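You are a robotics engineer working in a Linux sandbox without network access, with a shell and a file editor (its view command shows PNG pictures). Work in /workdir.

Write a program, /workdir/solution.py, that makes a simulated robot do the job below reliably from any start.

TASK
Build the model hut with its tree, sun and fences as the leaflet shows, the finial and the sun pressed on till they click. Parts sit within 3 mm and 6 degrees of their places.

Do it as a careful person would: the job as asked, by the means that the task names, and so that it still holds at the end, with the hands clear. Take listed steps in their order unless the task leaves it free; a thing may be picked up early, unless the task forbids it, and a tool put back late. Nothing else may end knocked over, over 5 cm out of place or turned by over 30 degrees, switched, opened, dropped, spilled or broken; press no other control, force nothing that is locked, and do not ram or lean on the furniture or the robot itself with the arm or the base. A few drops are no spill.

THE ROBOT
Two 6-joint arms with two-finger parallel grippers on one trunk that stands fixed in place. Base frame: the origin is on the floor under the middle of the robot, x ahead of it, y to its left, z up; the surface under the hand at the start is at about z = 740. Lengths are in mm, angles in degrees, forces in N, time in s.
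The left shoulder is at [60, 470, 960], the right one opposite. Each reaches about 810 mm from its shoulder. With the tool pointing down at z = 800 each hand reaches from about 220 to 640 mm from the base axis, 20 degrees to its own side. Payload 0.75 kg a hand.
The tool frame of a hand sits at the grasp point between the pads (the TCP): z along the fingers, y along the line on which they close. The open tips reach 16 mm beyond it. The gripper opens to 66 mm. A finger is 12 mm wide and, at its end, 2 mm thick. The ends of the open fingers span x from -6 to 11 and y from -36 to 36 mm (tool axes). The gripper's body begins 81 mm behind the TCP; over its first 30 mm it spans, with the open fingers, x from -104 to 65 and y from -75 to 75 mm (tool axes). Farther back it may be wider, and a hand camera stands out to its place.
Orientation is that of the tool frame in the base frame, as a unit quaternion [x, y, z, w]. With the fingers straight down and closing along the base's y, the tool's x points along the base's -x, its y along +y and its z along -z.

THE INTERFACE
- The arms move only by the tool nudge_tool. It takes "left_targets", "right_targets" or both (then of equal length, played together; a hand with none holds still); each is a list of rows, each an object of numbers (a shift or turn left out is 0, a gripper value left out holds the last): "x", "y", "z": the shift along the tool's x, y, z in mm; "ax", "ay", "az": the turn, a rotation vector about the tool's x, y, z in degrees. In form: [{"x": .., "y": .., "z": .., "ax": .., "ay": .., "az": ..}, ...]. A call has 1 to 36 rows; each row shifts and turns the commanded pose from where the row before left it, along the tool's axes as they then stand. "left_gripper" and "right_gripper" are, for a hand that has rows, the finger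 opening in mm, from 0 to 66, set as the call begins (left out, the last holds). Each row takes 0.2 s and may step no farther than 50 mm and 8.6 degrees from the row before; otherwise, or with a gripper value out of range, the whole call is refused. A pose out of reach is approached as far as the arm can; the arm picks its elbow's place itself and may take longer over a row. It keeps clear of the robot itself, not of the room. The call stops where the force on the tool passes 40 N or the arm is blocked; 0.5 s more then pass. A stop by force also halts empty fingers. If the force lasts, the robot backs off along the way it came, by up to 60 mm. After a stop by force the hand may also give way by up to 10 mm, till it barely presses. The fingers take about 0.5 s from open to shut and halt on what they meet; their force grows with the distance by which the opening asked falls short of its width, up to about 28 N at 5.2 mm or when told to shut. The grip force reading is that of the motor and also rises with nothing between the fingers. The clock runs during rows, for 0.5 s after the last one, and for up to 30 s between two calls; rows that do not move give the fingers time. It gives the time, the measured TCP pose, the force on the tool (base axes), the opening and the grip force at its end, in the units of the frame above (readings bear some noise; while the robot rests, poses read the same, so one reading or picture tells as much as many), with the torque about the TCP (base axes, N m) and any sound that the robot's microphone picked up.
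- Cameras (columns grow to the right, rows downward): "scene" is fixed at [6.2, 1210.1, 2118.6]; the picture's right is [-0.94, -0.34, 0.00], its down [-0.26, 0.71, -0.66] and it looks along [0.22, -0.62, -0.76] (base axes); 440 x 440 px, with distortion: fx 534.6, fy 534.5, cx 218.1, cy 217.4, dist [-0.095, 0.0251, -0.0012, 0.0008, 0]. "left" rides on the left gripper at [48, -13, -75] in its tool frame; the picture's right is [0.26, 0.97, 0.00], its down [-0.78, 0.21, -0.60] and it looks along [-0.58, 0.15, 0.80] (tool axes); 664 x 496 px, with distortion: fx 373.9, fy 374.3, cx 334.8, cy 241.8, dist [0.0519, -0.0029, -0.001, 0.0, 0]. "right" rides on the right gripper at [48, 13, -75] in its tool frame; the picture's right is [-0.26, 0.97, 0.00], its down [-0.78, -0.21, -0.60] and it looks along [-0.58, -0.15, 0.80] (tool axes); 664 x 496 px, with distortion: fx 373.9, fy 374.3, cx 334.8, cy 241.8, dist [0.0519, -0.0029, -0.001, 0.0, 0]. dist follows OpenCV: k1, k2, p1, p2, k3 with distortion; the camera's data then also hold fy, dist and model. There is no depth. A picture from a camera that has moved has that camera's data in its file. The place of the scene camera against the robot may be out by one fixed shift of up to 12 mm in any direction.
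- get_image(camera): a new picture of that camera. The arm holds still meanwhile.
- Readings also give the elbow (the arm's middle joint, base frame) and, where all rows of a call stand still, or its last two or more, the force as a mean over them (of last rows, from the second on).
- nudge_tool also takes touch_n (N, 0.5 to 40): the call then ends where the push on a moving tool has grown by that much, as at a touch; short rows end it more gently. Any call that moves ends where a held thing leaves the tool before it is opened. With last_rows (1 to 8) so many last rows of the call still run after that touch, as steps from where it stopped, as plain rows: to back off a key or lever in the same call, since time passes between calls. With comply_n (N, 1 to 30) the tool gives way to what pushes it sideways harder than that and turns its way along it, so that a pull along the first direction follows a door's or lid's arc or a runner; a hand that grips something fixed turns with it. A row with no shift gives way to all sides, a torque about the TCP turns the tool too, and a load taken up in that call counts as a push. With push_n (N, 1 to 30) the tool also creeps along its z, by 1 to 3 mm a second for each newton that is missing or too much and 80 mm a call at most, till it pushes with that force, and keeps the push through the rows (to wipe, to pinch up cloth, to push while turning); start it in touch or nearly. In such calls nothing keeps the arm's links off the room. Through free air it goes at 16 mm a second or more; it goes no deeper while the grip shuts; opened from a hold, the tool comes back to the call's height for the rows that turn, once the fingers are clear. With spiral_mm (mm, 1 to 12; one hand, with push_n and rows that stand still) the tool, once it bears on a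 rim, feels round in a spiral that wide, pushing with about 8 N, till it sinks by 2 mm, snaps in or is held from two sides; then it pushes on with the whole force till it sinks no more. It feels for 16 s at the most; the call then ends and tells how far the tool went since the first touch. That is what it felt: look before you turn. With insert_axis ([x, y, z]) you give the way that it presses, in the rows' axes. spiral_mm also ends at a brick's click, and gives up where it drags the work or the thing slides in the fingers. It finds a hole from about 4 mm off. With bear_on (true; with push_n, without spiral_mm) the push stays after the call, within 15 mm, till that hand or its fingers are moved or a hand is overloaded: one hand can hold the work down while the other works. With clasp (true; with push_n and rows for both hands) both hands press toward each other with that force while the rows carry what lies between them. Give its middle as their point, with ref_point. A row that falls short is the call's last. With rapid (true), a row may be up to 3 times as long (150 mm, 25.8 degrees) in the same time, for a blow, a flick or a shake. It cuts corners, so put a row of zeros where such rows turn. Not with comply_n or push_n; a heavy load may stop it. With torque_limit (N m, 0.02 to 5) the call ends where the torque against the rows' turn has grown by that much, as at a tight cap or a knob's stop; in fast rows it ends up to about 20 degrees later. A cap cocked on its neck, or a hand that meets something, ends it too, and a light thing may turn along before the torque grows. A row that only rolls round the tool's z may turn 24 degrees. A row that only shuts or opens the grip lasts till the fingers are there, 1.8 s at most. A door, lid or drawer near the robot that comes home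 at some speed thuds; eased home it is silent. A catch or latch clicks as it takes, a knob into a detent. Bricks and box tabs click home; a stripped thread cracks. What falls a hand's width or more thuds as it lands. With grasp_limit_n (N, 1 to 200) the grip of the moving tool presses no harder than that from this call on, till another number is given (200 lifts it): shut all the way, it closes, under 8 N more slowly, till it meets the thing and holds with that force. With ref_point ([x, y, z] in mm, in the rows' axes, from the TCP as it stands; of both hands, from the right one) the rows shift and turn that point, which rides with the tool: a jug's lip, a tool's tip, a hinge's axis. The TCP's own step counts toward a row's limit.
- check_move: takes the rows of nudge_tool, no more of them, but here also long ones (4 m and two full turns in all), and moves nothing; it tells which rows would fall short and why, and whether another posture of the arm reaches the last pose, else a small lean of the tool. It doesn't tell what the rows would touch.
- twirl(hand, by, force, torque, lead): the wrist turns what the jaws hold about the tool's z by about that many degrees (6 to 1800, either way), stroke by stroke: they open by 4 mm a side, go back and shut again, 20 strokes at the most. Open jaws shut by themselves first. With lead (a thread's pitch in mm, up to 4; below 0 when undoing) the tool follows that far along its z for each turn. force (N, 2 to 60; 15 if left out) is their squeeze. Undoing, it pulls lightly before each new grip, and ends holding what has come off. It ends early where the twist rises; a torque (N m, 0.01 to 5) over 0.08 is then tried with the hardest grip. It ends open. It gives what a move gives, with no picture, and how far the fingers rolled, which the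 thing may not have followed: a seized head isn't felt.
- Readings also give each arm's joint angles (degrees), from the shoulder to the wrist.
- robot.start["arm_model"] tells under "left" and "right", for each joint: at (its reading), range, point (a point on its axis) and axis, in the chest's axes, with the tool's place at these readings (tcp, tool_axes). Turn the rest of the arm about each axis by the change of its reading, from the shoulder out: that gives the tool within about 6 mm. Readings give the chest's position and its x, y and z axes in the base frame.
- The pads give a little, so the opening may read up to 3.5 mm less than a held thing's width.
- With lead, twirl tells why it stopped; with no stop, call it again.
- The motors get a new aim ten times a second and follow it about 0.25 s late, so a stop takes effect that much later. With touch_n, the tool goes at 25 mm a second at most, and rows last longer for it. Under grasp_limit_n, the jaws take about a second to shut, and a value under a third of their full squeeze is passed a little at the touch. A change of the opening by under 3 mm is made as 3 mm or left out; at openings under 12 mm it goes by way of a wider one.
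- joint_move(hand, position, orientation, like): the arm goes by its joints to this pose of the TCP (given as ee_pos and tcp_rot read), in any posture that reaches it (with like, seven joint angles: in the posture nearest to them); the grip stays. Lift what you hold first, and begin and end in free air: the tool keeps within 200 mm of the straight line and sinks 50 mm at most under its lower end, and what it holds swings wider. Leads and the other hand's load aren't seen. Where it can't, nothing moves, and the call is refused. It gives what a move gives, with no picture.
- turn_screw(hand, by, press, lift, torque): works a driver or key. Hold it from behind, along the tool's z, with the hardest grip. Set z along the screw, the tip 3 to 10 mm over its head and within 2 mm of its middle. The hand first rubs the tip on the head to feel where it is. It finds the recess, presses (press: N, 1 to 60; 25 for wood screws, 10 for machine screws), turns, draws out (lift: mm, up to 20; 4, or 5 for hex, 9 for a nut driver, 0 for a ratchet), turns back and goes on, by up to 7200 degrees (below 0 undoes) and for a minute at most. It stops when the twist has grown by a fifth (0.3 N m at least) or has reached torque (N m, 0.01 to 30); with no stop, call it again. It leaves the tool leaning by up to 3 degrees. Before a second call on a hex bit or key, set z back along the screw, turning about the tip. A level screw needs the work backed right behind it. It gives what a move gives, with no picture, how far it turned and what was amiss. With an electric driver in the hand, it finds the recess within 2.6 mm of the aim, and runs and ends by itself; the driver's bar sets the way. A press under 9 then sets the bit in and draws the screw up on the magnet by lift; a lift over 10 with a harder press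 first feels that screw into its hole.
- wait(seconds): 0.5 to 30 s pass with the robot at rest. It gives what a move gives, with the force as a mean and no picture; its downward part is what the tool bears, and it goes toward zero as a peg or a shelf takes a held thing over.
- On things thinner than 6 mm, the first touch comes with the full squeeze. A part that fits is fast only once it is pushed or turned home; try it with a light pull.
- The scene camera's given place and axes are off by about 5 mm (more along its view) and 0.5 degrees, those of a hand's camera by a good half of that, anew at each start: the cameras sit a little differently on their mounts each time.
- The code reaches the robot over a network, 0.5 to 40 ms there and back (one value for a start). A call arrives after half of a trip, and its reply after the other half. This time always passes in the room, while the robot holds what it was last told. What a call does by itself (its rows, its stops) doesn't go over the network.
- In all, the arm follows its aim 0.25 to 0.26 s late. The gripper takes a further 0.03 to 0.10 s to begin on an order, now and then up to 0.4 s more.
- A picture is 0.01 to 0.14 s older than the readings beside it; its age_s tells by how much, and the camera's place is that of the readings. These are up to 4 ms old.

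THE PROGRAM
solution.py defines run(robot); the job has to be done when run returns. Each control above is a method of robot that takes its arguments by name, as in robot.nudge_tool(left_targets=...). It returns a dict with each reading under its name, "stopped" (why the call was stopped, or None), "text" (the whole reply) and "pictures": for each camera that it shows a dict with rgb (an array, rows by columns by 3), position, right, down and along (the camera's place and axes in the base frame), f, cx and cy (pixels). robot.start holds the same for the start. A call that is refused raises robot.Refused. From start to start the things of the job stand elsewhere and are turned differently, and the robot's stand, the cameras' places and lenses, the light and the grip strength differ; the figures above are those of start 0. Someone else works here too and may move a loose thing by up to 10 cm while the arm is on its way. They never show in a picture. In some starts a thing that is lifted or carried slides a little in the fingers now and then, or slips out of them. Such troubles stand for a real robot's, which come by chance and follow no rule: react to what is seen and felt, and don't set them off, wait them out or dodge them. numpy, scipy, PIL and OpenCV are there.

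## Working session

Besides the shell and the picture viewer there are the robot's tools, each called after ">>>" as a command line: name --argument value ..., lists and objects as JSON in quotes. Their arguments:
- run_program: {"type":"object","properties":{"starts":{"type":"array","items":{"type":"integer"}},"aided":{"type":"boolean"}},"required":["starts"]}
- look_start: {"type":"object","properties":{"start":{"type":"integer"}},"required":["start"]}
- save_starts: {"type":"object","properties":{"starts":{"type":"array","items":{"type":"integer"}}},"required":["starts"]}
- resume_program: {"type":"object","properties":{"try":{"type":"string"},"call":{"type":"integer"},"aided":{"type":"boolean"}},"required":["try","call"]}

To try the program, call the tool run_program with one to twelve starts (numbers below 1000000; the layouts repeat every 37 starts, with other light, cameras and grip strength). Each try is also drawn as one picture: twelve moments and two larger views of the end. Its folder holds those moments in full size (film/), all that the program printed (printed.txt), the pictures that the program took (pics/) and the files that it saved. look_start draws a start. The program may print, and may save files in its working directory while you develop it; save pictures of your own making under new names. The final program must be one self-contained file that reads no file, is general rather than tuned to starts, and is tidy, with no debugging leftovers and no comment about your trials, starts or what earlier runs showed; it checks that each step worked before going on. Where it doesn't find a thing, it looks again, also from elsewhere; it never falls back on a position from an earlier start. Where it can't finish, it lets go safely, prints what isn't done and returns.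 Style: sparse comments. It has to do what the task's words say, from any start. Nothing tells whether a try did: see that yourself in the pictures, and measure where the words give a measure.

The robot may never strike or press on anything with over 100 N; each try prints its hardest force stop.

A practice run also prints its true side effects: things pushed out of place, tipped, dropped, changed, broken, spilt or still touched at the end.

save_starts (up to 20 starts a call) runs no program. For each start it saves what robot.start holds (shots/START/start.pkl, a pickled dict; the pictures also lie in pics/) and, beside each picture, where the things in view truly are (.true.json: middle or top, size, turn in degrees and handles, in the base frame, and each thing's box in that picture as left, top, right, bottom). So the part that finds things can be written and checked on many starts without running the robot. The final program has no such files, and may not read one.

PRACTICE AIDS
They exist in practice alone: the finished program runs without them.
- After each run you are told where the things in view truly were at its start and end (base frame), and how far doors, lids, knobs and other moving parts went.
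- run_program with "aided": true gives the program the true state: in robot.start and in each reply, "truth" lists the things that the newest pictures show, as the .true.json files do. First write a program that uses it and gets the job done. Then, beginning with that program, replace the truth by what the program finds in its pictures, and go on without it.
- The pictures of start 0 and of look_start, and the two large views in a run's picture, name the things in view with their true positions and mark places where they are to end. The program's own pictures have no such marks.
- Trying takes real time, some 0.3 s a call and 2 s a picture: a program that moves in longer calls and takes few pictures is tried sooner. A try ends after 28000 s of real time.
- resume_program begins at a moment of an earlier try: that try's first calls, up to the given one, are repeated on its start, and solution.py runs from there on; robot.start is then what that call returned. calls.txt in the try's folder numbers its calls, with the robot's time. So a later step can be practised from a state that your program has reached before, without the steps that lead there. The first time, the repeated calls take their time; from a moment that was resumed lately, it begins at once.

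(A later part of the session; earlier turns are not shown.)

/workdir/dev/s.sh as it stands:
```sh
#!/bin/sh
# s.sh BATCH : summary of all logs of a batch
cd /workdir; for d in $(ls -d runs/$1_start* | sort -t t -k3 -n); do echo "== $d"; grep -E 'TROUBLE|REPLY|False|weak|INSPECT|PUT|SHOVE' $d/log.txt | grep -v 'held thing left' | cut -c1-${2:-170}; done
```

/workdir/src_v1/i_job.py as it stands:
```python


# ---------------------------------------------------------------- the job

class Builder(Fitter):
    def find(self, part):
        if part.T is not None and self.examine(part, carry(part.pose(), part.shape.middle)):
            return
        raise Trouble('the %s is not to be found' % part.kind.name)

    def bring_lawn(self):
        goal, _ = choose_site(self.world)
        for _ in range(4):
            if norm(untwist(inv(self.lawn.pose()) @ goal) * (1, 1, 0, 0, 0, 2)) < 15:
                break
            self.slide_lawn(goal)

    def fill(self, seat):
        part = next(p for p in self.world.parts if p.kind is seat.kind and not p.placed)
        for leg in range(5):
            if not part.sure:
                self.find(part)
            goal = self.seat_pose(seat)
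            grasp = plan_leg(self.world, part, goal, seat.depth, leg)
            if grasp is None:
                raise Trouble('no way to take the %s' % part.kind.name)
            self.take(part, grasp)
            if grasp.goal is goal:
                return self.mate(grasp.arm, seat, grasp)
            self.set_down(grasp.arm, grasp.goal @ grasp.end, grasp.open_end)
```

```bash
cd /workdir; dev/s.sh 039 200; wc -l src/*.py
```

```text
== runs/039_start45
 386  753  SHOVE left [-2.89 -1.7   0.03]
 546 1106 TROUBLE the large crown is not where it was | close_on < take < fill pic 136
 719 1473  ENTER fen False [ 1. -1.] [ 2.5 12. ] [-3.3  -0.55  9.01  0.34  2.96 -0.03]
 719 1473 TROUBLE no room for the hand | entries < mate < fill pic 183
 745 1528 PUT AWAY fence
 774 1579  ENTER fen False [ 1. -1.] [ 2.5 12. ] [-2.29 -0.28  8.53  0.24  2.98 -0.21]
 795 1617  ENTER fen False [ 1. -1.] [1.25 6.  ] [ 1.02  0.23  8.99  0.89  0.96 -0.75]
 795 1617 TROUBLE no room for the hand | entries < mate < fill pic 209
 829 1695 EXAMINE finial False [313. -24. 913.] [312.7 -24.1 899.6] yaw 68 tilt 0.5 pic 224
 832 1703 EXAMINE finial False [200. 288. 764.] [312.7 -24.1 899.6] yaw 68 tilt 0.5 pic 225
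 839 1725 EXAMINE finial False [ 324. -276.  752.] [312.7 -24.  899.6] yaw 68 tilt 0.5 pic 228
 844 1743 EXAMINE finial False [200. 228. 776.] [312.7 -24.1 899.6] yaw 68 tilt 0.5 pic 230
 844 1743 PUT AWAY fence
 873 1796  ENTER fen False [ 1. -1.] [ 2.5 12. ] [-3.01 -0.28  9.16  0.57  1.83 -0.17]
 886 1819  ENTER fen False [ 1. -1.] [1.25 6.  ] [-0.74 -0.94  9.66  0.39 -0.47 -0.54]
 901 1843  ENTER fen False [-1. -1.] [1.25 6.  ] [-2.19 -2.85 10.17 -0.68  0.1   0.18]
 916 1868  ENTER fen False [ 1. -1.] [ 2.5 12. ] [-3.33 -0.11  9.17  1.58  1.82 -0.06]
 916 1869 TROUBLE no room for the hand | entries < mate < fill pic 251
 948 1942 PUT AWAY fence
 972 1976  SHOVE left [-3.52 -2.08  0.13]
1090 2175 INSPECT pos:0.21 pos:0.15 pos:0.12 pos:0.13 pw:0.93 pw:0.08 dw:0.39 ww:0.24 lr:0.28 mr:0.43 sr:0.43 pol:0.48 tru:0.12 lc:0.14 sc:0.23 sun:0.55 fin:0.45 fen:0.18 fen:0.19
== runs/039_start46
 193  384  ENTER pw False [1. 1.] [3.5 0. ] [ 2.99  1.61 64.39  0.19 -2.44  0.51]
 246  488  ENTER pw False [1. 1.] [3.5 0. ] [ 2.17 -0.98 69.7  -0.46  0.83  0.17]
 263  528  ENTER pw False [ 1. -1.] [3.5 0. ] [ 2.54 -1.58 68.32 -0.61  1.3  -0.84]
 280  565  ENTER pw False [-1.  1.] [3.5 0. ] [-6.62 -0.07 69.11  0.36 10.74 -3.16]
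 297  601  ENTER pw False [-1. -1.] [3.5 0. ] [-7.47 -1.5  65.21 -0.3  13.03  0.55]
 297  601 TROUBLE no room for the hand | entries < mate < fill pic 89
 330  695 EXAMINE post False [289. 162. 795.] [290.8 161.6 753.8] yaw 6 tilt 3.2 pic 103
 337  713 EXAMINE post False [ 476. -608.  774.] [290.8 161.6 753.8] yaw 6 tilt 3.2 pic 106
 343  730 EXAMINE post False [ 560. -624.  774.] [290.8 161.6 753.8] yaw 6 tilt 3.2 pic 109
 348  747 EXAMINE post False [228. 376. 750.] [290.8 161.7 753.8] yaw 6 tilt 3.2 pic 111
 355  769 EXAMINE fence False [ 756. -600.  767.] [367.4 453.6 748. ] yaw 91 tilt 0.0 pic 114
 363  797 EXAMINE fence False [367. 454. 770.] [367.3 453.7 748. ] yaw 91 tilt 0.0 pic 117
 370  819 EXAMINE fence False [ 512. -780.  767.] [367.3 453.7 748. ] yaw 91 tilt 0.0 pic 120
 376  840 EXAMINE fence False [ 268. -780.  767.] [367.3 453.7 748. ] yaw 91 tilt 0.0 pic 123
 377  847 PUT AWAY plain wall
 386  867     lower False [2.36 2.56 7.65] [-2.5, 3.0, 11.4]
 415  924  ENTER pw False [1. 1.] [3.5 0. ] [-3.32 -0.24 72.28 -0.7   4.23 -0.01]
 431  961  ENTER pw False [ 1. -1.] [3.5 0. ] [-4.76  0.3  68.08 -0.79  8.98  0.01]
 431  961 TROUBLE no room for the hand | entries < mate < fill pic 140
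 464 1054 EXAMINE fence False [236. 592. 767.] [368.  454.1 748. ] yaw 91 tilt 0.0 pic 154
 471 1075 EXAMINE fence False [368. 454. 770.] [367.9 454.  748. ] yaw 91 tilt 0.0 pic 157
 478 1106 EXAMINE fence False [504.   8. 767.] [367.9 454.  748. ] yaw 91 tilt 0.0 pic 160
 485 1133 EXAMINE fence False [ 680. -472.  767.] [367.9 454.  748. ] yaw 91 tilt 0.0 pic 163
 491 1165 EXAMINE small crown False [ 516. -324.  778.] [ 510.2 -326.6  758. ] yaw -5 tilt 0.0 pic 166
 497 1216 EXAMINE sun False [ 364. -720.  767.] [403.  523.4 757.9] yaw 0 tilt 0.0 pic 169
 504 1250 EXAMINE sun False [392. 532. 755.] [403.  523.4 757.9] yaw 0 tilt 0.0 pic 172
 511 1284 EXAMINE sun False [ 380. -688.  755.] [403.  523.4 757.9] yaw 0 tilt 0.0 pic 175
 512 1293 PUT AWAY plain wall
 550 1374  ENTER pw False [1. 1.] [3.5 0. ] [ 5.34  0.41 69.03 -0.28 -4.41  1.91]
 566 1415  ENTER pw False [ 1. -1.] [3.5 0. ] [-4.55 -0.76 68.29 -0.84  7.47 -0.8 ]
 598 1481 TROUBLE the plain wall does not sit right | mate < fill pic 206
 625 1530 EXAMINE fence False [ 240. -112.  755.] [368.9 454.1 748. ] yaw 91 tilt 0.0 pic 218
 639 1568 EXAMINE small crown False [ 516. -328.  778.] [ 510.1 -327.9  758. ] yaw -5 tilt 0.0 pic 224
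 695 1696  ENTER pw False [1. 1.] [3.5 0. ] [10.12  6.72  4.    0.52  1.16  1.63]
 755 1824  ENTER pw False [-1. -1.] [3.5 0. ] [ 5.75 -4.28 17.12 -0.15  0.21 -5.34]
 755 1824 TROUBLE no room for the hand | entries < mate < fill pic 264
 789 1894 EXAMINE trunk False [ 392. -324.  773.] [ 394.6 -334.5  746. ] yaw -5 tilt 0.0 pic 278
 795 1916 EXAMINE trunk False [ 395. -335.  802.] [ 394.5 -335.4  746. ] yaw -5 tilt 0.0 pic 281
 801 1938 EXAMINE trunk False [ 540. -716.  761.] [ 394.5 -335.4  746. ] yaw -5 tilt 0.0 pic 284
 807 1958 EXAMINE trunk False [ 596. -612.  749.] [ 394.4 -335.4  746. ] yaw -5 tilt 0.0 pic 287
 808 1963 PUT AWAY plain wall
 809 1964  weak hold 0.38 pic 288
 811 1973  weak hold 0.28 pic 289
 817 1979     lower False [ 3.72 -7.65  9.05] [-0.3, -1.2, 14.4]
 836 2007 TROUBLE the plain wall does not sit in the fingers as it should | mate < fill pic 294
 865 2073 EXAMINE trunk False [ 392. -328.  773.] [ 392.2 -335.   746. ] yaw -5 tilt 0.0 pic 307
 871 2092 EXAMINE trunk False [ 392. -336.  802.] [ 392.2 -335.   746. ] yaw -5 tilt 0.0 pic 310
 877 2109 EXAMINE trunk False [ 288. -636.  749.] [ 392.1 -335.   746. ] yaw -5 tilt 0.0 pic 313
 882 2124 EXAMINE trunk False [200. 332. 749.] [ 392.1 -335.   746. ] yaw -5 tilt 0.0 pic 315
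 889 2149 EXAMINE sun False [ 364. -720.  755.] [404.5 525.  757.8] yaw 1 tilt 0.0 pic 318
 896 2171 EXAMINE sun False [404. 525. 773.] [404.5 525.  757.8] yaw 1 tilt 0.0 pic 321
 903 2195 EXAMINE sun False [ 368. -692.  779.] [404.5 525.  757.8] yaw 1 tilt 0.0 pic 324
 911 2222 EXAMINE sun False [392. 540. 755.] [404.5 525.  757.8] yaw 1 tilt 0.0 pic 327
 911 2222 PUT AWAY plain wall
 922 2246     lower False [ 2.35 -1.6   5.  ] [-0.4, -0.7, 7.1]
 996 2364  ENTER pw False [1. 1.] [3.5 0. ] [11.98 -5.07  5.2   1.05 -0.62 -2.51]
1041 2440  ENTER pw False [-1. -1.] [3.5 0. ] [ 8.74  1.09 21.37  3.99 -3.62 -3.99]
1041 2440 TROUBLE no room for the hand | entries < mate < fill pic 370
1046 2450 REPLY stopped in row 2 (left hand): the force on the tool changed by as much as was asked; the commanded pose now lies on the row's line, as far along as the tool got ["left joints allow a t
== runs/039_start47
 137  282  ENTER pos False [1. 1.] [7 7] [ 0.59 -2.76 12.12 -0.99  2.32 -0.02]
 344  631 TROUBLE the medium roof is not where it was | close_on < take < fill pic 91
 412  773  SHOVE left [-3.76  0.33  0.47]
 427  800  SHOVE left [-2.23  0.68  0.24]
 524 1030  SHOVE left [-1.17  2.08  0.33]
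 716 1494  weak hold 0.57 pic 186
 827 1727  ENTER fen False [ 1. -1.] [ 2.5 12. ] [ 4.34  1.7   9.55  0.2  -0.55 -0.36]
 870 1803 INSPECT pos:0.10 pos:0.13 pos:0.13 pos:0.19 pw:0.31 pw:0.22 dw:0.24 ww:0.38 lr:0.49 mr:0.51 sr:0.27 fin:0.38 pol:0.30 tru:0.15 lc:0.19 sc:0.24 sun:0.41 fen:0.17 fen:0.13
== runs/039_start48
  30   82 EXAMINE trunk False [ 456. -128.  761.] [ 428.8 -313.7  746. ] yaw -8 tilt 0.0 pic 14
 258  506  ENTER pw False [-1.  1.] [3.5 0. ] [ 3.9  -0.97 66.11 -0.63 -6.6   0.06]
 271  529  ENTER pw False [-1. -1.] [3.5 0. ] [ 3.21 -1.18 68.11 -0.83 -3.73  0.69]
 437  844  SHOVE left [1.82 1.95 0.49]
 555 1092  SHOVE left [2.41 3.9  0.53]
 595 1181 TROUBLE the trunk is not where it was | close_on < take < fill pic 158
 679 1361 TROUBLE the large crown slipped out of the fingers | checked < take < fill pic 183
 728 1463 TROUBLE the large crown is not where it was | close_on < take < fill pic 201
 834 1620  ENTER sc False [0.71 0.71] [0 0] [ 3.6  -0.82 14.77  0.92  0.68 -0.  ]
 960 1836  ENTER fen False [-1. -1.] [ 2.5 12. ] [ 2.5  -0.56 10.15 -0.63 -0.07 -0.13]
 975 1857  ENTER fen False [-1. -1.] [1.25 6.  ] [ 0.64  0.67 10.52 -0.36  1.23 -0.27]
 990 1876  ENTER fen False [1. 1.] [1.25 6.  ] [ 0.43 -0.34  9.91 -0.26  0.71 -0.14]
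1060 2001 INSPECT pos:0.18 pos:0.06 pos:0.17 pos:0.44 pw:0.24 pw:0.48 dw:0.21 ww:0.24 lr:0.44 mr:0.35 sr:0.52 fin:0.35 pol:0.29 tru:0.16 lc:0.12 sc:0.22 sun:0.41 fen:0.18 fen:0.16
== runs/039_start49
 473  876  SHOVE left [ 0.33  2.83 -0.46]
 537 1021 TROUBLE the large crown is not where it was | close_on < take < fill pic 133
 749 1465  SHOVE left [-2.09  1.84  0.33]
 780 1526 INSPECT pos:0.18 pos:0.07 pos:0.07 pos:0.18 pw:0.43 pw:0.22 dw:0.32 ww:0.24 lr:0.58 mr:0.64 sr:0.37 fin:0.53 pol:0.21 tru:0.11 lc:0.10 sc:0.24 sun:0.50 fen:0.17 fen:0.04
== runs/039_start50
 367  763  SHOVE left [0.95 2.14 0.41]
 509 1095  SHOVE left [1.66 1.96 0.64]
 526 1136  SHOVE left [1.62 0.75 0.47]
 543 1178  SHOVE left [1.19 0.35 0.3 ]
 801 1699 REPLY stopped in row 3 (left hand): the force on the tool passed its limit at 40 N (the readings are from after the stop); the commanded pose is now the measured one ["left joints allow a tu
 834 1755  ENTER fen False [-1. -1.] [ 2.5 12. ] [-1.84  1.63  9.93  0.38  0.25 -0.05]
 898 1861 INSPECT pos:0.13 pos:0.10 pos:0.17 pos:0.16 pw:0.18 pw:0.23 dw:0.16 ww:0.33 lr:0.79 mr:0.70 sr:0.34 fin:0.54 pol:0.38 tru:0.13 lc:0.23 sc:0.32 sun:0.39 fen:0.08 fen:0.07
== runs/039_start51
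 103  189  ENTER pos False [ 1. -1.] [7 7] [ 1.02  2.65 12.32  0.51 -0.24  0.2 ]
 440  812 REPLY None ["right hand out of reach, approached as far as the arm can: row 30 (row 30: the arm would meet the robot's body; short by 5.0 mm and 7.0 degrees)", "right joints allow a turn abo
 441  813 TROUBLE the arm was stopped | checked < reaches < post_observer < lock pic 115
 477  885  SHOVE left [ 2.27  4.14 -0.22]
 602 1177 TROUBLE the large crown is not where it was | close_on < take < fill pic 156
 880 1743 INSPECT pos:0.23 pos:0.22 pos:0.15 pos:0.11 pw:0.16 pw:0.43 dw:0.34 ww:0.27 lr:0.37 mr:0.57 sr:0.30 fin:0.35 pol:0.28 tru:0.18 lc:0.22 sc:0.30 sun:0.50 fen:0.13 fen:0.14
== runs/039_start54
 119  249  ENTER pos False [1. 1.] [7 7] [-2.78  1.15 11.9  -0.42  0.41  0.01]
 157  306  ENTER pos False [1. 1.] [7 7] [ 0.66 -2.41 11.94 -0.87 -0.3   0.  ]
 445  823  SHOVE left [ 0.56  2.68 -1.76]
 566 1077  weak hold 0.59 pic 142
 736 1440  ENTER fen False [ 1. -1.] [ 2.5 12. ] [ 2.32 -0.48  8.63  0.07 -4.82  0.49]
 736 1440 TROUBLE no room for the hand | entries < mate < fill pic 183
 763 1495 PUT AWAY fence
 793 1545  ENTER fen False [ 1. -1.] [ 2.5 12. ] [ 4.34  1.91 10.06  0.03 -0.92 -0.22]
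 825 1593  SHOVE left [-0.95  1.48 -0.17]
 852 1641 INSPECT pos:0.15 pos:0.26 pos:0.18 pos:0.24 pw:0.34 pw:0.30 dw:0.41 ww:0.44 lr:0.69 mr:0.70 sr:0.39 fin:0.45 pol:0.22 tru:0.09 lc:0.17 sc:0.22 sun:0.43 fen:0.21 fen:0.09
== runs/039_start55
 145  281  ENTER pos False [ 1. -1.] [7 7] [ 1.56  1.99 11.96  0.19 -0.02 -0.04]
 395  697  ENTER mr False [0.71 0.71] [0 0] [-1.18 -0.72 15.17 -0.95  0.9   0.  ]
 426  751  SHOVE left [-0.4   2.32  2.08]
 781 1471  SHOVE left [-1.33  2.31  0.9 ]
 806 1512 INSPECT pos:0.11 pos:0.14 pos:0.09 pos:0.10 pw:0.15 pw:0.23 dw:0.25 ww:0.33 lr:0.52 mr:0.55 sr:0.25 fin:0.33 pol:0.22 tru:0.23 lc:0.15 sc:0.29 sun:0.47 fen:0.12 fen:0.12
== runs/039_start57
 500 1091  SHOVE left [ 1.05  2.58 -0.39]
 748 1698 TROUBLE no room for the hand | entries < mate < fill pic 191
 774 1749 PUT AWAY fence
 775 1752  weak hold 0.55 pic 204
 841 1879  ENTER fen False [ 1. -1.] [ 2.5 12. ] [ 1.62  1.73  9.95  0.62 -0.46  0.  ]
 892 1973 INSPECT pos:0.15 pos:0.16 pos:0.12 pos:0.12 pw:0.41 pw:0.25 dw:0.19 ww:0.48 lr:0.62 mr:0.60 sr:0.49 fin:0.44 pol:0.26 tru:0.23 lc:0.25 sc:0.26 sun:0.30 fen:0.15 fen:0.20
== runs/039_start66
 474 1008  SHOVE left [2.04 3.2  0.93]
 675 1513  ENTER sun False [0.71 0.71] [0 0] [-1.43  2.84 13.79  0.85  0.54  0.  ]
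 690 1530  ENTER sun False [0.71 0.71] [0 0] [-2.74  3.68 17.23  1.14  0.91  0.  ]
 705 1549  ENTER sun False [0.71 0.71] [0 0] [-0.78  2.15 13.9   0.74  0.61  0.  ]
 720 1567  ENTER sun False [0.71 0.71] [0 0] [-2.06  2.15 12.51  0.5   0.65  0.  ]
 735 1584  ENTER sun False [0.71 0.71] [0 0] [-0.92  3.44 12.9   0.74  0.68  0.  ]
 750 1602  ENTER sun False [0.71 0.71] [0 0] [-2.48  3.16 12.71  0.36  0.59  0.  ]
 765 1617  ENTER sun False [0.71 0.71] [0 0] [-1.37  2.03 13.76  0.59  0.51  0.  ]
 780 1634  ENTER sun False [0.71 0.71] [0 0] [-2.13  3.21 18.15  0.82  0.58  0.  ]
 795 1648  ENTER sun False [0.71 0.71] [0 0] [-2.    4.67 17.07  1.    1.16  0.01]
 810 1665  ENTER sun False [0.71 0.71] [0 0] [-1.43  3.45 15.08  0.71  0.6   0.  ]
 810 1665 TROUBLE the sun does not go in | mate < fill pic 208
 836 1716 PUT AWAY sun
 878 1791  ENTER sun False [0.71 0.71] [0 0] [-2.34  6.31 21.68  0.81  0.29 -0.  ]
 893 1805  ENTER sun False [0.71 0.71] [0 0] [-3.35  5.82 25.    0.67  0.75  0.  ]
 908 1823  ENTER sun False [0.71 0.71] [0 0] [-3.31  5.03 19.8   1.13  1.16  0.01]
 923 1838  ENTER sun False [0.71 0.71] [0 0] [-4.08  4.31 21.86  0.72  0.83  0.  ]
 938 1853  ENTER sun False [0.71 0.71] [0 0] [-3.05  5.27 19.3   1.19  0.75  0.  ]
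 953 1868  ENTER sun False [0.71 0.71] [0 0] [-3.89  5.23 22.36  0.81  0.79  0.  ]
 968 1883  ENTER sun False [0.71 0.71] [0 0] [-2.69  4.7  20.23  0.98  0.81  0.  ]
 983 1898  ENTER sun False [0.71 0.71] [0 0] [-2.98  4.04 14.35  0.69  0.75  0.  ]
 998 1914  ENTER sun False [0.71 0.71] [0 0] [-3.85  4.22 16.05  0.92  0.88  0.  ]
1013 1928  ENTER sun False [0.71 0.71] [0 0] [-3.28  4.69 19.62  1.56  1.28  0.01]
1013 1928 TROUBLE the sun does not go in | mate < fill pic 267
1039 1978 PUT AWAY sun
1080 2049  ENTER sun False [0.71 0.71] [0 0] [-4.5   6.04 29.54  0.71  0.97  0.  ]
1095 2064  ENTER sun False [0.71 0.71] [0 0] [-3.07  5.81 22.87  0.56  0.53  0.  ]
1110 2079  ENTER sun False [0.71 0.71] [0 0] [-3.39  3.52 18.26  0.65  0.51  0.  ]
1125 2094  ENTER sun False [0.71 0.71] [0 0] [-4.3   4.86 23.5   0.77  0.84  0.  ]
1140 2109  ENTER sun False [0.71 0.71] [0 0] [-3.91  5.1  26.13  1.4   1.11  0.  ]
1155 2125  ENTER sun False [0.71 0.71] [0 0] [-4.72  4.4  23.31  1.06  0.93  0.  ]
1170 2140  ENTER sun False [0.71 0.71] [0 0] [-5.14  5.16 26.13  1.56  1.34  0.01]
1185 2156  ENTER sun False [0.71 0.71] [0 0] [-4.13  5.11 17.68  1.29  0.79  0.  ]
1200 2171  ENTER sun False [0.71 0.71] [0 0] [-2.66  6.43 22.67  0.85  0.47 -0.  ]
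1215 2185  ENTER sun False [0.71 0.71] [0 0] [-2.1   4.55 18.75  0.75  0.66  0.  ]
1215 2185 TROUBLE the sun does not go in | mate < fill pic 326
1241 2239 PUT AWAY sun
1282 2304  ENTER sun False [0.71 0.71] [0 0] [-4.77  5.8  22.17  1.32  1.14  0.  ]
1297 2320  ENTER sun False [0.71 0.71] [0 0] [-3.99  6.65 24.91  0.86  0.78  0.  ]
1312 2334  ENTER sun False [0.71 0.71] [0 0] [-4.16  5.51 27.76  0.94  1.01  0.  ]
1327 2347  ENTER sun False [0.71 0.71] [0 0] [-3.83  6.15 25.72  0.99  0.67  0.  ]
1342 2362  ENTER sun False [0.71 0.71] [0 0] [-2.77  4.   22.73  0.91  0.65  0.  ]
1357 2376  ENTER sun False [0.71 0.71] [0 0] [-4.58  4.44 21.12  1.02  1.    0.  ]
1372 2389  ENTER sun False [0.71 0.71] [0 0] [-3.22  4.51 21.85  0.5   0.47  0.  ]
1387 2402  ENTER sun False [0.71 0.71] [0 0] [-3.96  5.01 22.21  1.01  0.75  0.  ]
1402 2415  ENTER sun False [0.71 0.71] [0 0] [-2.65  4.09 18.    1.07  0.76  0.  ]
1417 2427  ENTER sun False [0.71 0.71] [0 0] [-3.76  5.7  23.96  1.24  0.99  0.  ]
1417 2427 TROUBLE the sun does not go in | mate < fill pic 385
1445 2476 PUT AWAY sun
1487 2537  ENTER sun False [0.71 0.71] [0 0] [-4.1   6.22 20.02  0.88  0.74  0.  ]
1502 2549  ENTER sun False [0.71 0.71] [0 0] [-3.53  4.9  19.13  0.71  0.85  0.  ]
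1517 2563  ENTER sun False [0.71 0.71] [0 0] [-3.99  5.72 23.58  0.78  0.73  0.  ]
1532 2575  ENTER sun False [0.71 0.71] [0 0] [-3.01  4.41 23.45  0.54  0.49  0.  ]
1547 2588  ENTER sun False [0.71 0.71] [0 0] [-1.86  3.33 20.48  0.71  0.47  0.  ]
1562 2601  ENTER sun False [0.71 0.71] [0 0] [-2.16  5.69 21.13  0.92  0.79  0.  ]
1577 2614  ENTER sun False [0.71 0.71] [0 0] [-2.47  5.53 22.72  1.4   1.18  0.01]
1592 2627  ENTER sun False [0.71 0.71] [0 0] [-3.92  4.09 19.52  0.9   1.13  0.01]
1607 2642  ENTER sun False [0.71 0.71] [0 0] [-2.34  5.29 18.34  0.79  0.84  0.  ]
1622 2657  ENTER sun False [0.71 0.71] [0 0] [-3.25  5.46 22.35  1.17  0.86  0.  ]
1622 2657 TROUBLE the sun does not go in | mate < fill pic 445
1648 2714 PUT AWAY sun
1690 2789  ENTER sun False [0.71 0.71] [0 0] [-3.43  4.5  25.67  0.64  0.39  0.  ]
1705 2806  ENTER sun False [0.71 0.71] [0 0] [-3.69  4.73 21.83  1.07  0.75  0.  ]
1720 2824  ENTER sun False [0.71 0.71] [0 0] [-2.56  2.66 17.5   0.29  0.17 -0.  ]
1735 2840  ENTER sun False [0.71 0.71] [0 0] [-2.43  3.62 17.68  0.99  0.86  0.  ]
1750 2858  ENTER sun False [0.71 0.71] [0 0] [-3.78  5.18 24.76  1.03  0.88  0.  ]
1765 2876  ENTER sun False [0.71 0.71] [0 0] [-3.41  4.39 21.6   0.96  0.7   0.  ]
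1780 2894  ENTER sun False [0.71 0.71] [0 0] [-3.01  6.42 24.99  1.13  0.9   0.  ]
1795 2913  ENTER sun False [0.71 0.71] [0 0] [-3.3   4.31 21.73  0.73  0.71  0.  ]
1810 2930  ENTER sun False [0.71 0.71] [0 0] [-3.56  4.57 21.87  0.39  0.5   0.  ]
1825 2946  ENTER sun False [0.71 0.71] [0 0] [-3.33  5.26 26.65  0.92  0.92  0.  ]
1825 2946 TROUBLE the sun does not go in | mate < fill pic 504
1826 2957 REPLY stopped in row 4 (left hand): the force on the tool changed by as much as was asked; the commanded pose now lies on the row's line, as far along as the tool got ["left joints allow a t
== runs/039_start71
 389  734  SHOVE left [0.99 1.81 0.22]
 440  825  SHOVE left [1.66 2.08 0.5 ]
 458  862  SHOVE left [2.18 1.38 0.6 ]
 532 1023  SHOVE left [1.73 0.56 0.7 ]
 722 1422  ENTER fen False [-1. -1.] [ 2.5 12. ] [ 3.96  0.17 10.23  0.15 -0.41  0.07]
 784 1524  SHOVE left [1.42 1.08 0.97]
 811 1569 INSPECT pos:0.19 pos:0.16 pos:0.22 pos:0.41 pw:0.21 pw:0.18 dw:0.27 ww:0.14 lr:0.55 mr:0.62 sr:0.41 fin:0.41 pol:0.25 tru:0.18 lc:0.32 sc:0.30 sun:0.36 fen:0.15 fen:0.16
   236 src/a_geom.py
   135 src/b_parts.py
   268 src/c_arm.py
   474 src/d_vision.py
   171 src/d_weigh.py
   209 src/e_plan.py
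   161 src/e_site.py
   191 src/f_look.py
   155 src/g_hand.py
   259 src/h_mate.py
    96 src/i_job.py
     0 src/t_all.py
    27 src/t_exp.py
    41 src/t_ins.py
    32 src/t_insp.py
    23 src/t_micro.py
     1 src/t_res.py
    33 src/t_survey.py
   130 src/z_debug.py
  2642 total
```

```bash
cd /workdir; cat src/h_mate.py
```

```text
# ---------------------------------------------------------------- putting parts in

# The way in: share of the tilt, the leading corner's distance from the seat's wall, and its height over the mouth.
HOVER, READY = (1, 1.8, 22), (1, 1.8, 2)
ENTRY = np.array([READY, (1, 1.8, -4), (1, -1.8, -4.5), (1, -1.8, -5), (0, -1.3, -7)])
ENTRY_ROWS = (5, 5, 1, 9)


class Entry:
    """The poses of a part on its way into a seat, tipped so that one corner goes first and finds the seat's wall."""

    def __init__(self, seat, spin, bearing, scale=1.0, aside=(0, 0)):
        self.seat, self.spin, self.aside = seat, spin, np.r_[aside, 0]
        way = rz(bearing)[:2, 0]
        self.way = np.sign(way) if seat.kind.turns else way
        self.tilt = scale * seat.tilt

    def pose(self, goal, share, inward, height):
        corner = np.r_[self.way * self.seat.half, self.seat.kind.shape.points[:, 2].min()]
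        shift = np.r_[self.way * (self.tilt > 0) * (inward if self.seat.over_peg else -inward), self.seat.depth + height]
        x, y = share * self.way * self.tilt
        return goal @ frame(corner + shift + self.aside, rot((-y, x, 0))) @ frame(-corner) @ self.spin


def astride(part, R):
    """The tool pose that sets the two fingertips astride a part's top."""
    top = carry(part.pose(), (0, 0, part.shape.points[:, 2].max() - 1.8))
    return frame(top - R @ (3.5 - np.clip(16 * R[2, 0], -4.5, 4.5), 0, FINGER_TIP), R)


class Fitter(Handler):
    """Puts held parts into their seats."""

    def entries(self, arm, seat, spin):
        """The ways in that the hand has room for, the easiest first."""
        part, goal, options = arm.held, self.world.seat_pose(seat), []
        obstacles = Obstacles(self.world, arm, [part], alone=True)
        for scale in (1, 0.5, 0):
            for bearing in range(45, 405, 90 if seat.kind.turns else 45) if scale and seat.tilt.any() else (45,):
                entry = Entry(seat, spin, bearing, scale)
                tools = [entry.pose(goal, *stage) @ inv(part.T) for stage in (HOVER, ENTRY[3], (0, 0, 3 - seat.depth))]
                if all(arm.joints(T) is not None for T in tools):
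                    room = min(obstacles.gap(moved(T, hand_balls(arm.gap)), 8) for T in tools)
                    if room > 0.5:
                        options.append((min(30, max(strain(arm, T) for T in tools[:2])) + 3 / room + 4 * (1 - scale), entry))
        if not options:
            raise Trouble('no room for the hand')
        options.sort(key=lambda o: o[0])
        return [entry for cost, entry in options if cost < options[0][0] + 1.8]

    def post_observer(self, arm, part, seat, tools):
        """Brings the other hand's camera to where it sees the part and its seat from the side."""
        goal = self.world.seat_pose(seat)
        target = carry(goal, (0, 0, seat.depth + 10))
        own = unit(carry(arm.pose(), arm.mount[:3, 3]) - target)
        facing = goal[:3, 1] * (part.kind.turns == 2)

        def wish(way):
            square = abs(way @ facing)
            return 3 * (way @ own) ** 2 + 4 * (way[2] - 0.45) ** 2 + 6 * max(0, square - 0.8, facing.any() * 0.4 - square)

        reserved = [arm.balls(arm.joints(T))[::3] + (0, 0, 0, 15) for T in tools if arm.joints(T) is not None]
        watched = [part, *self.world.carriers(seat)]
        for distance in (170, 220, 280):
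            q = viewpoint(self.world, arm.other, target, distance + 0.4 * part.shape.radius, wish, watched, reserved)
            if self.reaches(arm.other, q):
                break

    def height(self, part, seat):
        return carry(inv(self.world.seat_pose(seat)), part.pose()[:3, 3])[2]

    def enter(self, arm, seat, entry):
        """One try at the seat; tells whether the part went down."""
        part, goal = arm.held, self.world.seat_pose(seat)

        def tool(*stage):
            return entry.pose(goal, *stage) @ inv(part.T)

        self.settle(arm, tool(1, 1.8, 5), 0.6, 2)
        self.settle(arm, tool(*READY), 0.5 if entry.tilt.all() else 0.25, 5)
        stages = np.vstack([np.linspace(a, b, n + 1)[1:] for (a, b), n in zip(itertools.pairwise(ENTRY), ENTRY_ROWS)])
        stages = stages if entry.tilt.any() else stages[:ENTRY_ROWS[0]]
        self.checked(arm, arm.trace([tool(*stage) for stage in stages], lead=0, rest=1))
        self.sink(arm, seat, entry.spin)
        if part.kind is FENCE and self.height(part, seat) < 3:  # With one end on the rim it turns in the fingers unfelt.
            self.see_held(arm, [self.picture(arm.other)], seat)
        return self.height(part, seat) < (6 if seat.clicks else 3)

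    def sink(self, arm, seat, spin):
        """Slides the held part down its seat; where it sticks, looks how it sits and wriggles it."""
        part, grooved, aim, force = arm.held, len(seat.on) == 2, np.inf, 0

        def tool(height):
            mouth = self.world.seat_pose(seat)
            bottom = self.lawn.pose() @ seat.T if grooved else mouth
            return raised(blend(bottom, mouth, np.clip(height / seat.depth, 0, 1)), height) @ spin @ inv(part.T)

        for _ in range(18):
            height = self.height(part, seat)
            if height > max(1.2, aim + 3) or grooved and height > seat.depth - 12:
                self.see_held(arm, [self.picture(arm.other)], seat)
                height = self.height(part, seat)
            force = force + 5 if height > aim + 2.6 else 0
            if height < 1.2 or force > 10 or force and height > seat.depth - (6 if grooved else 1.5):
                break
            if force:
                aim, lead = height - 4, arm.lead_for(-force * UP)
                wriggle = [frame(step) @ tool(height - 1) for step in level(circle(1.5, n=6), 0)]
                self.checked(arm, arm.trace(wriggle, lead=lead, rest=1))
                arm.ease(lead)
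            else:
                aim = max(height - (5 if height > seat.depth - 8 else 11), -1.5)
                self.checked(arm, arm.trace([tool(h) for h in np.linspace(height, aim, 6)[1:]], lead=0, rest=1))

    def mate(self, arm, seat, grasp):
        part, world = arm.held, self.world
        for attempt in range(10):
            entries = self.entries(arm, seat, grasp.end)
            entry, goal = entries[attempt % len(entries)], world.seat_pose(seat)
            tools = [entry.pose(goal, *stage) @ inv(part.T) for stage in (HOVER, READY, (0, 0, -seat.depth))]
            if attempt:
                self.checked(arm, arm.line(raised(arm.pose(), seat.depth + 12 - self.height(part, seat)), step=6))
                self.settle(arm, tools[0], 2, 1)
            else:
                self.travel(arm, arm.joints(tools[0]))
                self.post_observer(arm, part, seat, tools + [other.pose(goal, *HOVER) @ inv(part.T) for other in entries[1:]])
            if self.see_held(arm, [self.picture(arm.other)], seat) < 0.4:
                raise Trouble('the %s does not sit in the fingers as it should' % part.kind.name)
            entry.aside = np.r_[(attempt >= 2) * 0.35 * math.sqrt(attempt) * rz(137.5 * attempt + 175)[:2, 0], 0]
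            if self.enter(arm, seat, entry):
                break
        else:
            raise Trouble('the %s does not go in' % part.kind.name)
        place = world.seat_pose(seat) @ grasp.end
        world.put(part, raised(place, seat.clicks), SETTLED, self.lawn)
        self.let_go(arm, grasp.open_end, clear_height(part.shape, place, arm.pose()))
        support = self.gauge(arm, part, seat)
        part.sure = support >= part.kind.seen
        if not self.adopt(seat) or part.kind.turns and support < CLEARLY and not self.recheck(seat):
            raise Trouble('the %s does not sit right' % part.kind.name)

    def gauge(self, arm, part, seat):
        pictures = [self.picture(arm.other), self.picture(arm)]
        return self.refit(pictures, part, 0.5 * SETTLED + seat.clicks * np.array([0.6, 0.6, 1, 0, 0, 0]), None, seat)

    def adopt(self, seat):
        """Counts a seat as filled if a part is known to sit in it."""
        world = self.world
        for part in world.loose():
            wanted = part.kind is seat.kind and part.sure and seat not in world.filled
            if wanted and part.misfit(world.seat_pose(seat)) < 1 + seat.clicks:
                world.filled[seat] = part
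                if part.parent is not self.lawn:
                    world.put(part, part.pose(), SETTLED, self.lawn)
        return seat in world.filled

    def recheck(self, seat):
        """Finds the pose of a seated part afresh; tells whether the seat still counts as filled."""
        part = self.world.filled[seat]
        if self.examine(part, part.middle()):
            del self.world.filled[seat]
        part.sure = True
        return self.adopt(seat)

    def press_pose(self, part, opening):
        """The arm and the tool pose for pressing a part, as near to upright as may be."""
        options = []
        for arm in self.arms:
            obstacles = Obstacles(self.world, arm, [part], alone=True)
            for yaw, lean in itertools.product(range(-90, 91, 30), range(-60, 61, 5)):
                T = astride(part, rz(heading(part.middle() - arm.shoulder) + yaw) @ ry(lean) @ DOWN)
                cost = strain(arm, raised(T, 22)) + (lean / 12) ** 2 + abs(yaw) / 90
                if cost < np.inf and obstacles.gap(moved(raised(T, -5), hand_balls(opening))) > 2:
                    options.append((cost, arm, T))
        if not options:
            raise Trouble('no way to press the %s' % part.kind.name)
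        return min(options, key=lambda o: o[0])[1:]

    def press(self, arm, T, firmness):
        """Pushes straight down from T, harder and harder, and steers against any drift to the side."""
        self.settle(arm, raised(T, 7))
        self.checked(arm, arm.line(T, step=2, lead=0))
        sideways = np.zeros(3)
        for force in range(6, 70, 4):
            lead = arm.lead_for(sideways - force * UP)
            done = arm.trace([T] * 2, lead=lead, rest=2)
            miss = (T - arm.pose())[:3, 3]
            sideways += miss * (1, 1, 0)
            if not done or arm.reply[arm.side + '_force'][2] > firmness or norm(miss) > 8:
                break
        arm.follow([arm.q], lead=lead / 2)
        for _ in range(2):
            if arm.line(raised(T, 22), step=5, rest=1):
                break

    def lock(self, seat):
        """Presses a part till it is seen to have snapped down."""
        part = self.world.filled[seat]
        opening = 0.6 * part.kind.holds[0][2] - 8.5
        for firmness in (24, 28, 32):
            arm, T = self.press_pose(part, opening)
            self.travel(arm, arm.joints(raised(T, 22)), opening)
            self.post_observer(arm, part, seat, [T])
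            self.gauge(arm, part, seat)
            before = self.height(part, seat)
            self.press(arm, astride(part, T[:3, :3]), firmness)
            if self.gauge(arm, part, seat) < part.kind.seen:
                raise Trouble('the %s is gone from its seat' % part.kind.name)
            after = self.height(part, seat)
            if after < max(0.3, min(before - 0.6, 1)) or after < 1.6 and 0.8 < before - after < 1.6:
                return True
        return False

    def measure(self, seat):
        part = self.world.filled[seat]
        place = carry(self.lawn.pose(), seat.T[:3, 3] * (1, 1, 0.7) + 20 * UP)
        pictures = self.views(self.nearest_arm(place), place, 260, 2, [part, *self.world.neighbours(seat)])
        support = self.refit(pictures, part, 0.5 * SETTLED, None, seat) if pictures else 1
        doubtful = part.kind.turns and (support < CLEARLY or self.height(part, seat) > 1.5)
        if not (self.recheck(seat) if doubtful else support >= part.kind.seen):
            raise Trouble('the %s does not sit right' % part.kind.name)

    def shove(self, arm, T):
        """Brings the gripping tool to T against friction."""
        force = -1.5 * UP
        for _ in range(9):
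            lead = arm.lead_for(force)
            self.checked(arm, arm.line(T, step=1.5, lead=lead, rest=1))
            miss = (T - arm.pose())[:3, 3] * (1, 1, 0)
            if norm(miss) < 0.7:
                break
            force = force + 0.35 * min(norm(miss), 3) * unit(miss)
        arm.ease(lead)

    def lean(self, seat):
        """The turn about its foot that would stand the stack at a seat upright, or None if it is nearly so."""
        foot = self.lawn.pose() @ frame((*seat.T[:2, 3], -6))
        middles = carry(inv(foot), [self.world.filled[other].middle() for other in self.world.stack(seat)])
        mean = middles[:, 2] @ middles / middles[:, 2].sum()
        return foot @ turn(swing(mean, UP)) @ inv(foot) if norm(middles[:, :2]).max() > 1.7 and norm(mean[:2]) > 1.2 else None

    def straighten(self, seat):
        """Measures the stack at a seat; if it leans, grips its top and stands it upright."""
        world = self.world
        seats = world.stack(seat)
        top = world.filled[seats[-1]]
        for attempt in range(4):
            self.measure(seats[-1])
            upright = self.lean(seat)
            grasp = attempt < 3 and upright is not None and plan_move(world, top, top.pose(), top.pose())
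            if not grasp:
                return
            arm, hold = grasp.arm, self.close_on(top, grasp)
            self.shove(arm, upright @ top.pose() @ inv(hold))
            for part in map(world.filled.get, seats):
                world.put(part, upright @ part.pose(), 2 * SETTLED, self.lawn)
            self.let_go(arm, grasp.open_start, clear_height(top.shape, top.pose(), arm.pose()))
```

```bash
cd /workdir; cat src/g_hand.py src/i_job.py
```

```text
# ---------------------------------------------------------------- handling

IN_HAND = np.array([1.2, 0.5, 1.2, 1.2, 3.0, 1.2])
SLIDE = np.array([0.5, 0.1, 0.5, 0.3, 1.2, 0.3])
DRAG_LEAD = np.array([5, 3, 4, 4, 7, 22])


class Handler(Surveyor):
    """Takes parts and sets them down."""

    def settle(self, arm, T, within=0.6, tries=3):
        for _ in range(tries):
            self.checked(arm, arm.line(T, rest=1))
            if norm((arm.pose()[:3, 3] - T[:3, 3]) * (1, 1, 0.5)) < within:
                break

    def lower(self, arm, T, slack):
        """Goes to T in touch, and on down while the tool stays more than slack above it; tells whether it got there."""
        for extra in (0, 2.5, 5, 7.5):
            self.checked(arm, arm.line(raised(T, -extra), step=1.8, rest=1, lead=0))
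            if arm.pose()[2, 3] < T[2, 3] + slack:
                return True
            if arm.reply[arm.side + '_force'][2] > 12:
                break
        arm.ease(0)
        return False

    def see_held(self, arm, pictures=(), seat=None):
        return self.refit([*pictures, self.picture(arm)], arm.held, SLIDE, arm.pose() @ frame(PAD), seat)

    def close_on(self, part, grasp):
        arm, world = grasp.arm, self.world
        self.park(arm.other)
        world.respin(part, grasp.start)
        T = part.pose() @ grasp.tool
        rise = clear_height(part.shape, part.pose(), T)
        self.travel(arm, arm.joints(frame(backwards(T) * rise) @ T), grasp.open_start)
        if self.refit([self.picture(arm)], part, 0.3 * SETTLED) < part.kind.seen:
            part.sure = False
            raise Trouble('the %s is not where it was' % part.kind.name)
        T = part.pose() @ grasp.tool
        self.settle(arm, frame(backwards(T) * (rise - 8)) @ T, min(1.5, (grasp.open_start - grasp.width) / 7))
        self.checked(arm, arm.line(frame(backwards(T) * 3) @ T, step=7))
        self.settle(arm, T, 1.0, 2)
        hold = inv(arm.pose()) @ part.pose()
        arm.grip(0, 5)
        if not -4 < arm.gap - grasp.width < 2.5:
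            part.sure = False
            self.let_go(arm, grasp.open_start, rise)
            raise Trouble('the grip missed the %s' % part.kind.name)
        site = carry(grasp.tool, PAD)
        if part.kind.turns:
            hold = hold @ frame(site) @ turn(swing(hold[1, :3], grasp.tool[:3, 1]).T) @ frame(-site)
        hold[1, 3] -= carry(hold, site)[1]
        return hold

    def take(self, part, grasp):
        arm, hold = grasp.arm, self.close_on(part, grasp)
        arm.taken_from, T = part.pose(), arm.pose()
        self.world.put(part, T @ hold, IN_HAND, arm, T @ frame(PAD))
        arm.held, arm.held_width = part, arm.gap
        self.checked(arm, arm.trace([raised(T, h) for h in (2, 5, 9, 13, 19, 27, 35, 42)], rest=1))
        self.see_held(arm)

    def let_go(self, arm, opening, rise):
        arm.grip(opening, 4)
        arm.held, T = None, arm.pose()
        way = [frame(backwards(T) * h) @ T for h in np.r_[1, 3, np.linspace(7, rise, int(rise / 7))]]
        arm.trace([P for P in way if arm.joints(P) is not None] or [T], rest=1)

    def set_down(self, arm, goal, opening):
        """Leaves the held part on a level place or in a cradle."""
        part, world = arm.held, self.world
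        self.travel(arm, arm.joints(raised(goal, 25) @ inv(part.T)))
        self.see_held(arm)
        self.settle(arm, raised(goal, 4) @ inv(part.T))
        self.lower(arm, raised(goal, -1.5) @ inv(part.T), 3)
        rise = clear_height(part.shape, goal, arm.pose())
        place = frame(np.r_[part.pose()[:2, 3], goal[2, 3]], goal[:3, :3])
        world.put(part, place, (1, 1, 0.4, 0.3, 0.3, 2) if goal[2, 2] > 0.99 else (1, 1, 1, 6, 6, 0))
        self.let_go(arm, opening, rise)
        part.sure = self.refit([self.picture(arm)], part, 0.3 * SETTLED) >= part.kind.seen

    def withdraw(self, arm):
        """Goes straight up till the hand and its load are in free air."""
        obstacles = Obstacles(self.world, arm, [arm.held], alone=True)
        for _ in range(7):
            T = frame(20 * (UP if arm.held else backwards(arm.pose()))) @ arm.pose()
            if obstacles.gap(arm.laden_balls()) > 12 or arm.joints(T) is None:
                break
            arm.line(T, step=6, rest=1)
            self.checked(arm, True)

    def put_away(self, arm):
        """Leaves the held part on a free spot, or else where it came from."""
        part, world = arm.held, self.world
        self.see_held(arm)
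        obstacles, options = Obstacles(world, arm, [part], alone=True), [(50, arm.taken_from, min(66, arm.held_width + 8))]
        for rest, spin in itertools.product(resting_poses(world, part, [arm]), part.kind.spins):
            T = rest @ spin @ inv(part.T)
            cost = max(strain(arm, T), strain(arm, raised(T, 30)))
            if cost < min(option[0] for option in options) and T[2, 2] < -0.3:
                tight, opening = hand_room(obstacles, arm, T, arm.held_width, 40)
                options.append((cost + tight, rest @ spin, opening))
        self.set_down(arm, *min(options, key=lambda o: o[0])[1:])

    def slide_lawn(self, goal):
        """Pinches the lawn between two sockets and slides it toward the goal."""
        world, lawn = self.world, self.lawn
        grip = lawn_grip(world, goal)
        if grip is None:
            return
        arm, tool, goal = grip
        self.park(arm.other)
        self.travel(arm, arm.joints(raised(lawn.pose(), 35) @ tool), 66)
        if self.refit([self.picture(arm)], lawn, NUDGED) < LAWN.seen:
            raise Trouble('the lawn is not where it was')

        first = np.sign((arm.shoulder - arm.pose()[:3, 3]) @ arm.pose()[:3, 1])
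        tip = frame((2.7, 33 * first, FINGER_TIP))

        def tipped(tilt, aside, height):
            return raised(lawn.pose(), height) @ tool @ tip @ frame((0, first * aside, 0), rx(first * tilt)) @ inv(tip)

        # One finger goes in first and is drawn against its socket's wall, which brings the other over its own.
        for _ in range(3):
            self.settle(arm, tipped(8, 5, 15), 1.5)
            world.update(self.picture(arm), world.boards)
            self.lower(arm, tipped(8, 5, 1), 1.5)
            self.lower(arm, tipped(8, -3.5, 1), 2.5)
            if self.lower(arm, tipped(0, -3.5, -3), 5.5):
                break
            arm.line(raised(arm.pose(), 15), step=4)
        else:
            raise Trouble('the fingers missed the sockets')
        arm.grip(0, 3)
        lead = np.zeros(6)

        def dragged():
            T = arm.pose() @ inv(tool)
            return frame((*T[:2, 3], goal[2, 3]), rz(heading(T[:3, 0])))

        for _ in range(8 + len(slide_poses(lawn.pose(), goal))):
            poses = slide_poses(dragged(), goal)[1:4]
            if slide_length(dragged(), goal) < 6 or not arm.trace([P @ tool for P in poses], lead=lead):
                break
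            lead = np.clip(lead + 0.6 * (arm.joints(poses[-1] @ tool) - arm.q), -DRAG_LEAD, DRAG_LEAD)
        arm.ease(lead)
        world.put(lawn, dragged(), FLAT * 3)
        self.let_go(arm, 66, 45)
        if world.update(self.picture(arm), world.boards).get(lawn, 0) < LAWN.seen:
            raise Trouble('the lawn did not follow the hand')
        self.views(arm, lawn.pose()[:3, 3], 330, 2)


# ---------------------------------------------------------------- the job

class Builder(Fitter):
    def __init__(self, robot):
        super().__init__(robot)
        self.slides_left, self.locked = 5, {}

    def bring_lawn(self):
        """Slides the lawn to where every seat is in reach."""
        goal = choose_site(self.world)
        while self.slides_left and slide_length(self.lawn.pose(), goal) > 15:
            self.slides_left -= 1
            self.slide_lawn(goal)
        self.slides_left = 0

    def fill(self, seat):
        world = self.world
        self.locked.pop(seat, None)
        part = min((p for p in world.loose() if p.kind is seat.kind), key=lambda p: (not p.sure, p.parent is not None))
        for leg in range(5):
            if part.T is None or (part.kind is SUN or not part.sure) and not self.examine(part, part.middle()):
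                raise Trouble('the %s is not to be seen' % part.kind.name)
            goal = world.seat_pose(seat)
            grasp = plan_leg(world, part, goal, seat.depth, leg)
            if grasp is None:
                part.sure = False
                raise Trouble('no way to take the %s' % part.kind.name)
            self.take(part, grasp)
            if grasp.goal is goal:
                return self.mate(grasp.arm, seat, grasp)
            self.set_down(grasp.arm, grasp.goal @ grasp.end, grasp.open_end)
        raise Trouble('the %s cannot be brought to its seat' % part.kind.name)

    def build(self):
        world = self.world
        for arm in self.arms:
            self.withdraw(arm)
        self.survey()
        for arm in self.arms:
            if arm.held:
                self.park(arm.other)
                self.put_away(arm)
        if not world.filled and self.slides_left:
            self.bring_lawn()
        for seat in SEATS:
            if not self.adopt(seat):
                self.fill(seat)
            if seat.clicks and seat not in self.locked:
                self.locked[seat] = self.lock(seat)
            if not seat.kind.turns and self.lean(seat) is not None:
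                self.straighten(seat)
        self.inspect()

    def inspect(self):
        for seat in SEATS:
            if seat.kind is FENCE:
                self.measure(seat)
            elif seat.kind in (FINIAL, SMALL_CROWN, SUN):
                self.straighten(seat)

    def finish(self):
        for arm in self.arms:
            try:
                self.withdraw(arm)
                if arm.held:
                    arm.send([raised(arm.command, -300)], touch_n=12)
                    self.let_go(arm, min(66, arm.gap + 12), 50)
                self.park(arm)
            except (Trouble, self.robot.Refused) as trouble:
                print('The %s hand stays where it is: %s.' % (arm.side, trouble))

    def report(self):
        world, faults = self.world, []
        for seat in SEATS:
            if seat not in world.filled:
                faults.append('a %s is not in place' % seat.kind.name)
            elif world.filled[seat].misfit(self.lawn.pose() @ seat.T) > 1:
                faults.append('a %s sits askew' % seat.kind.name)
            elif seat.clicks and not self.locked.get(seat):
                faults.append('the %s was not seen to click' % seat.kind.name)
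        print('Not done: %s.' % '; '.join(faults) if faults else 'The model is built.')


def run(robot):
    builder, setbacks = Builder(robot), []
    while len(setbacks) < 20 and setbacks.count(len(builder.world.filled)) < 6:
        try:
            builder.build()
            break
        except Exception as trouble:
            print('Looking again: %s.' % trouble)
            setbacks.append(len(builder.world.filled))
    builder.finish()
    builder.report()
```

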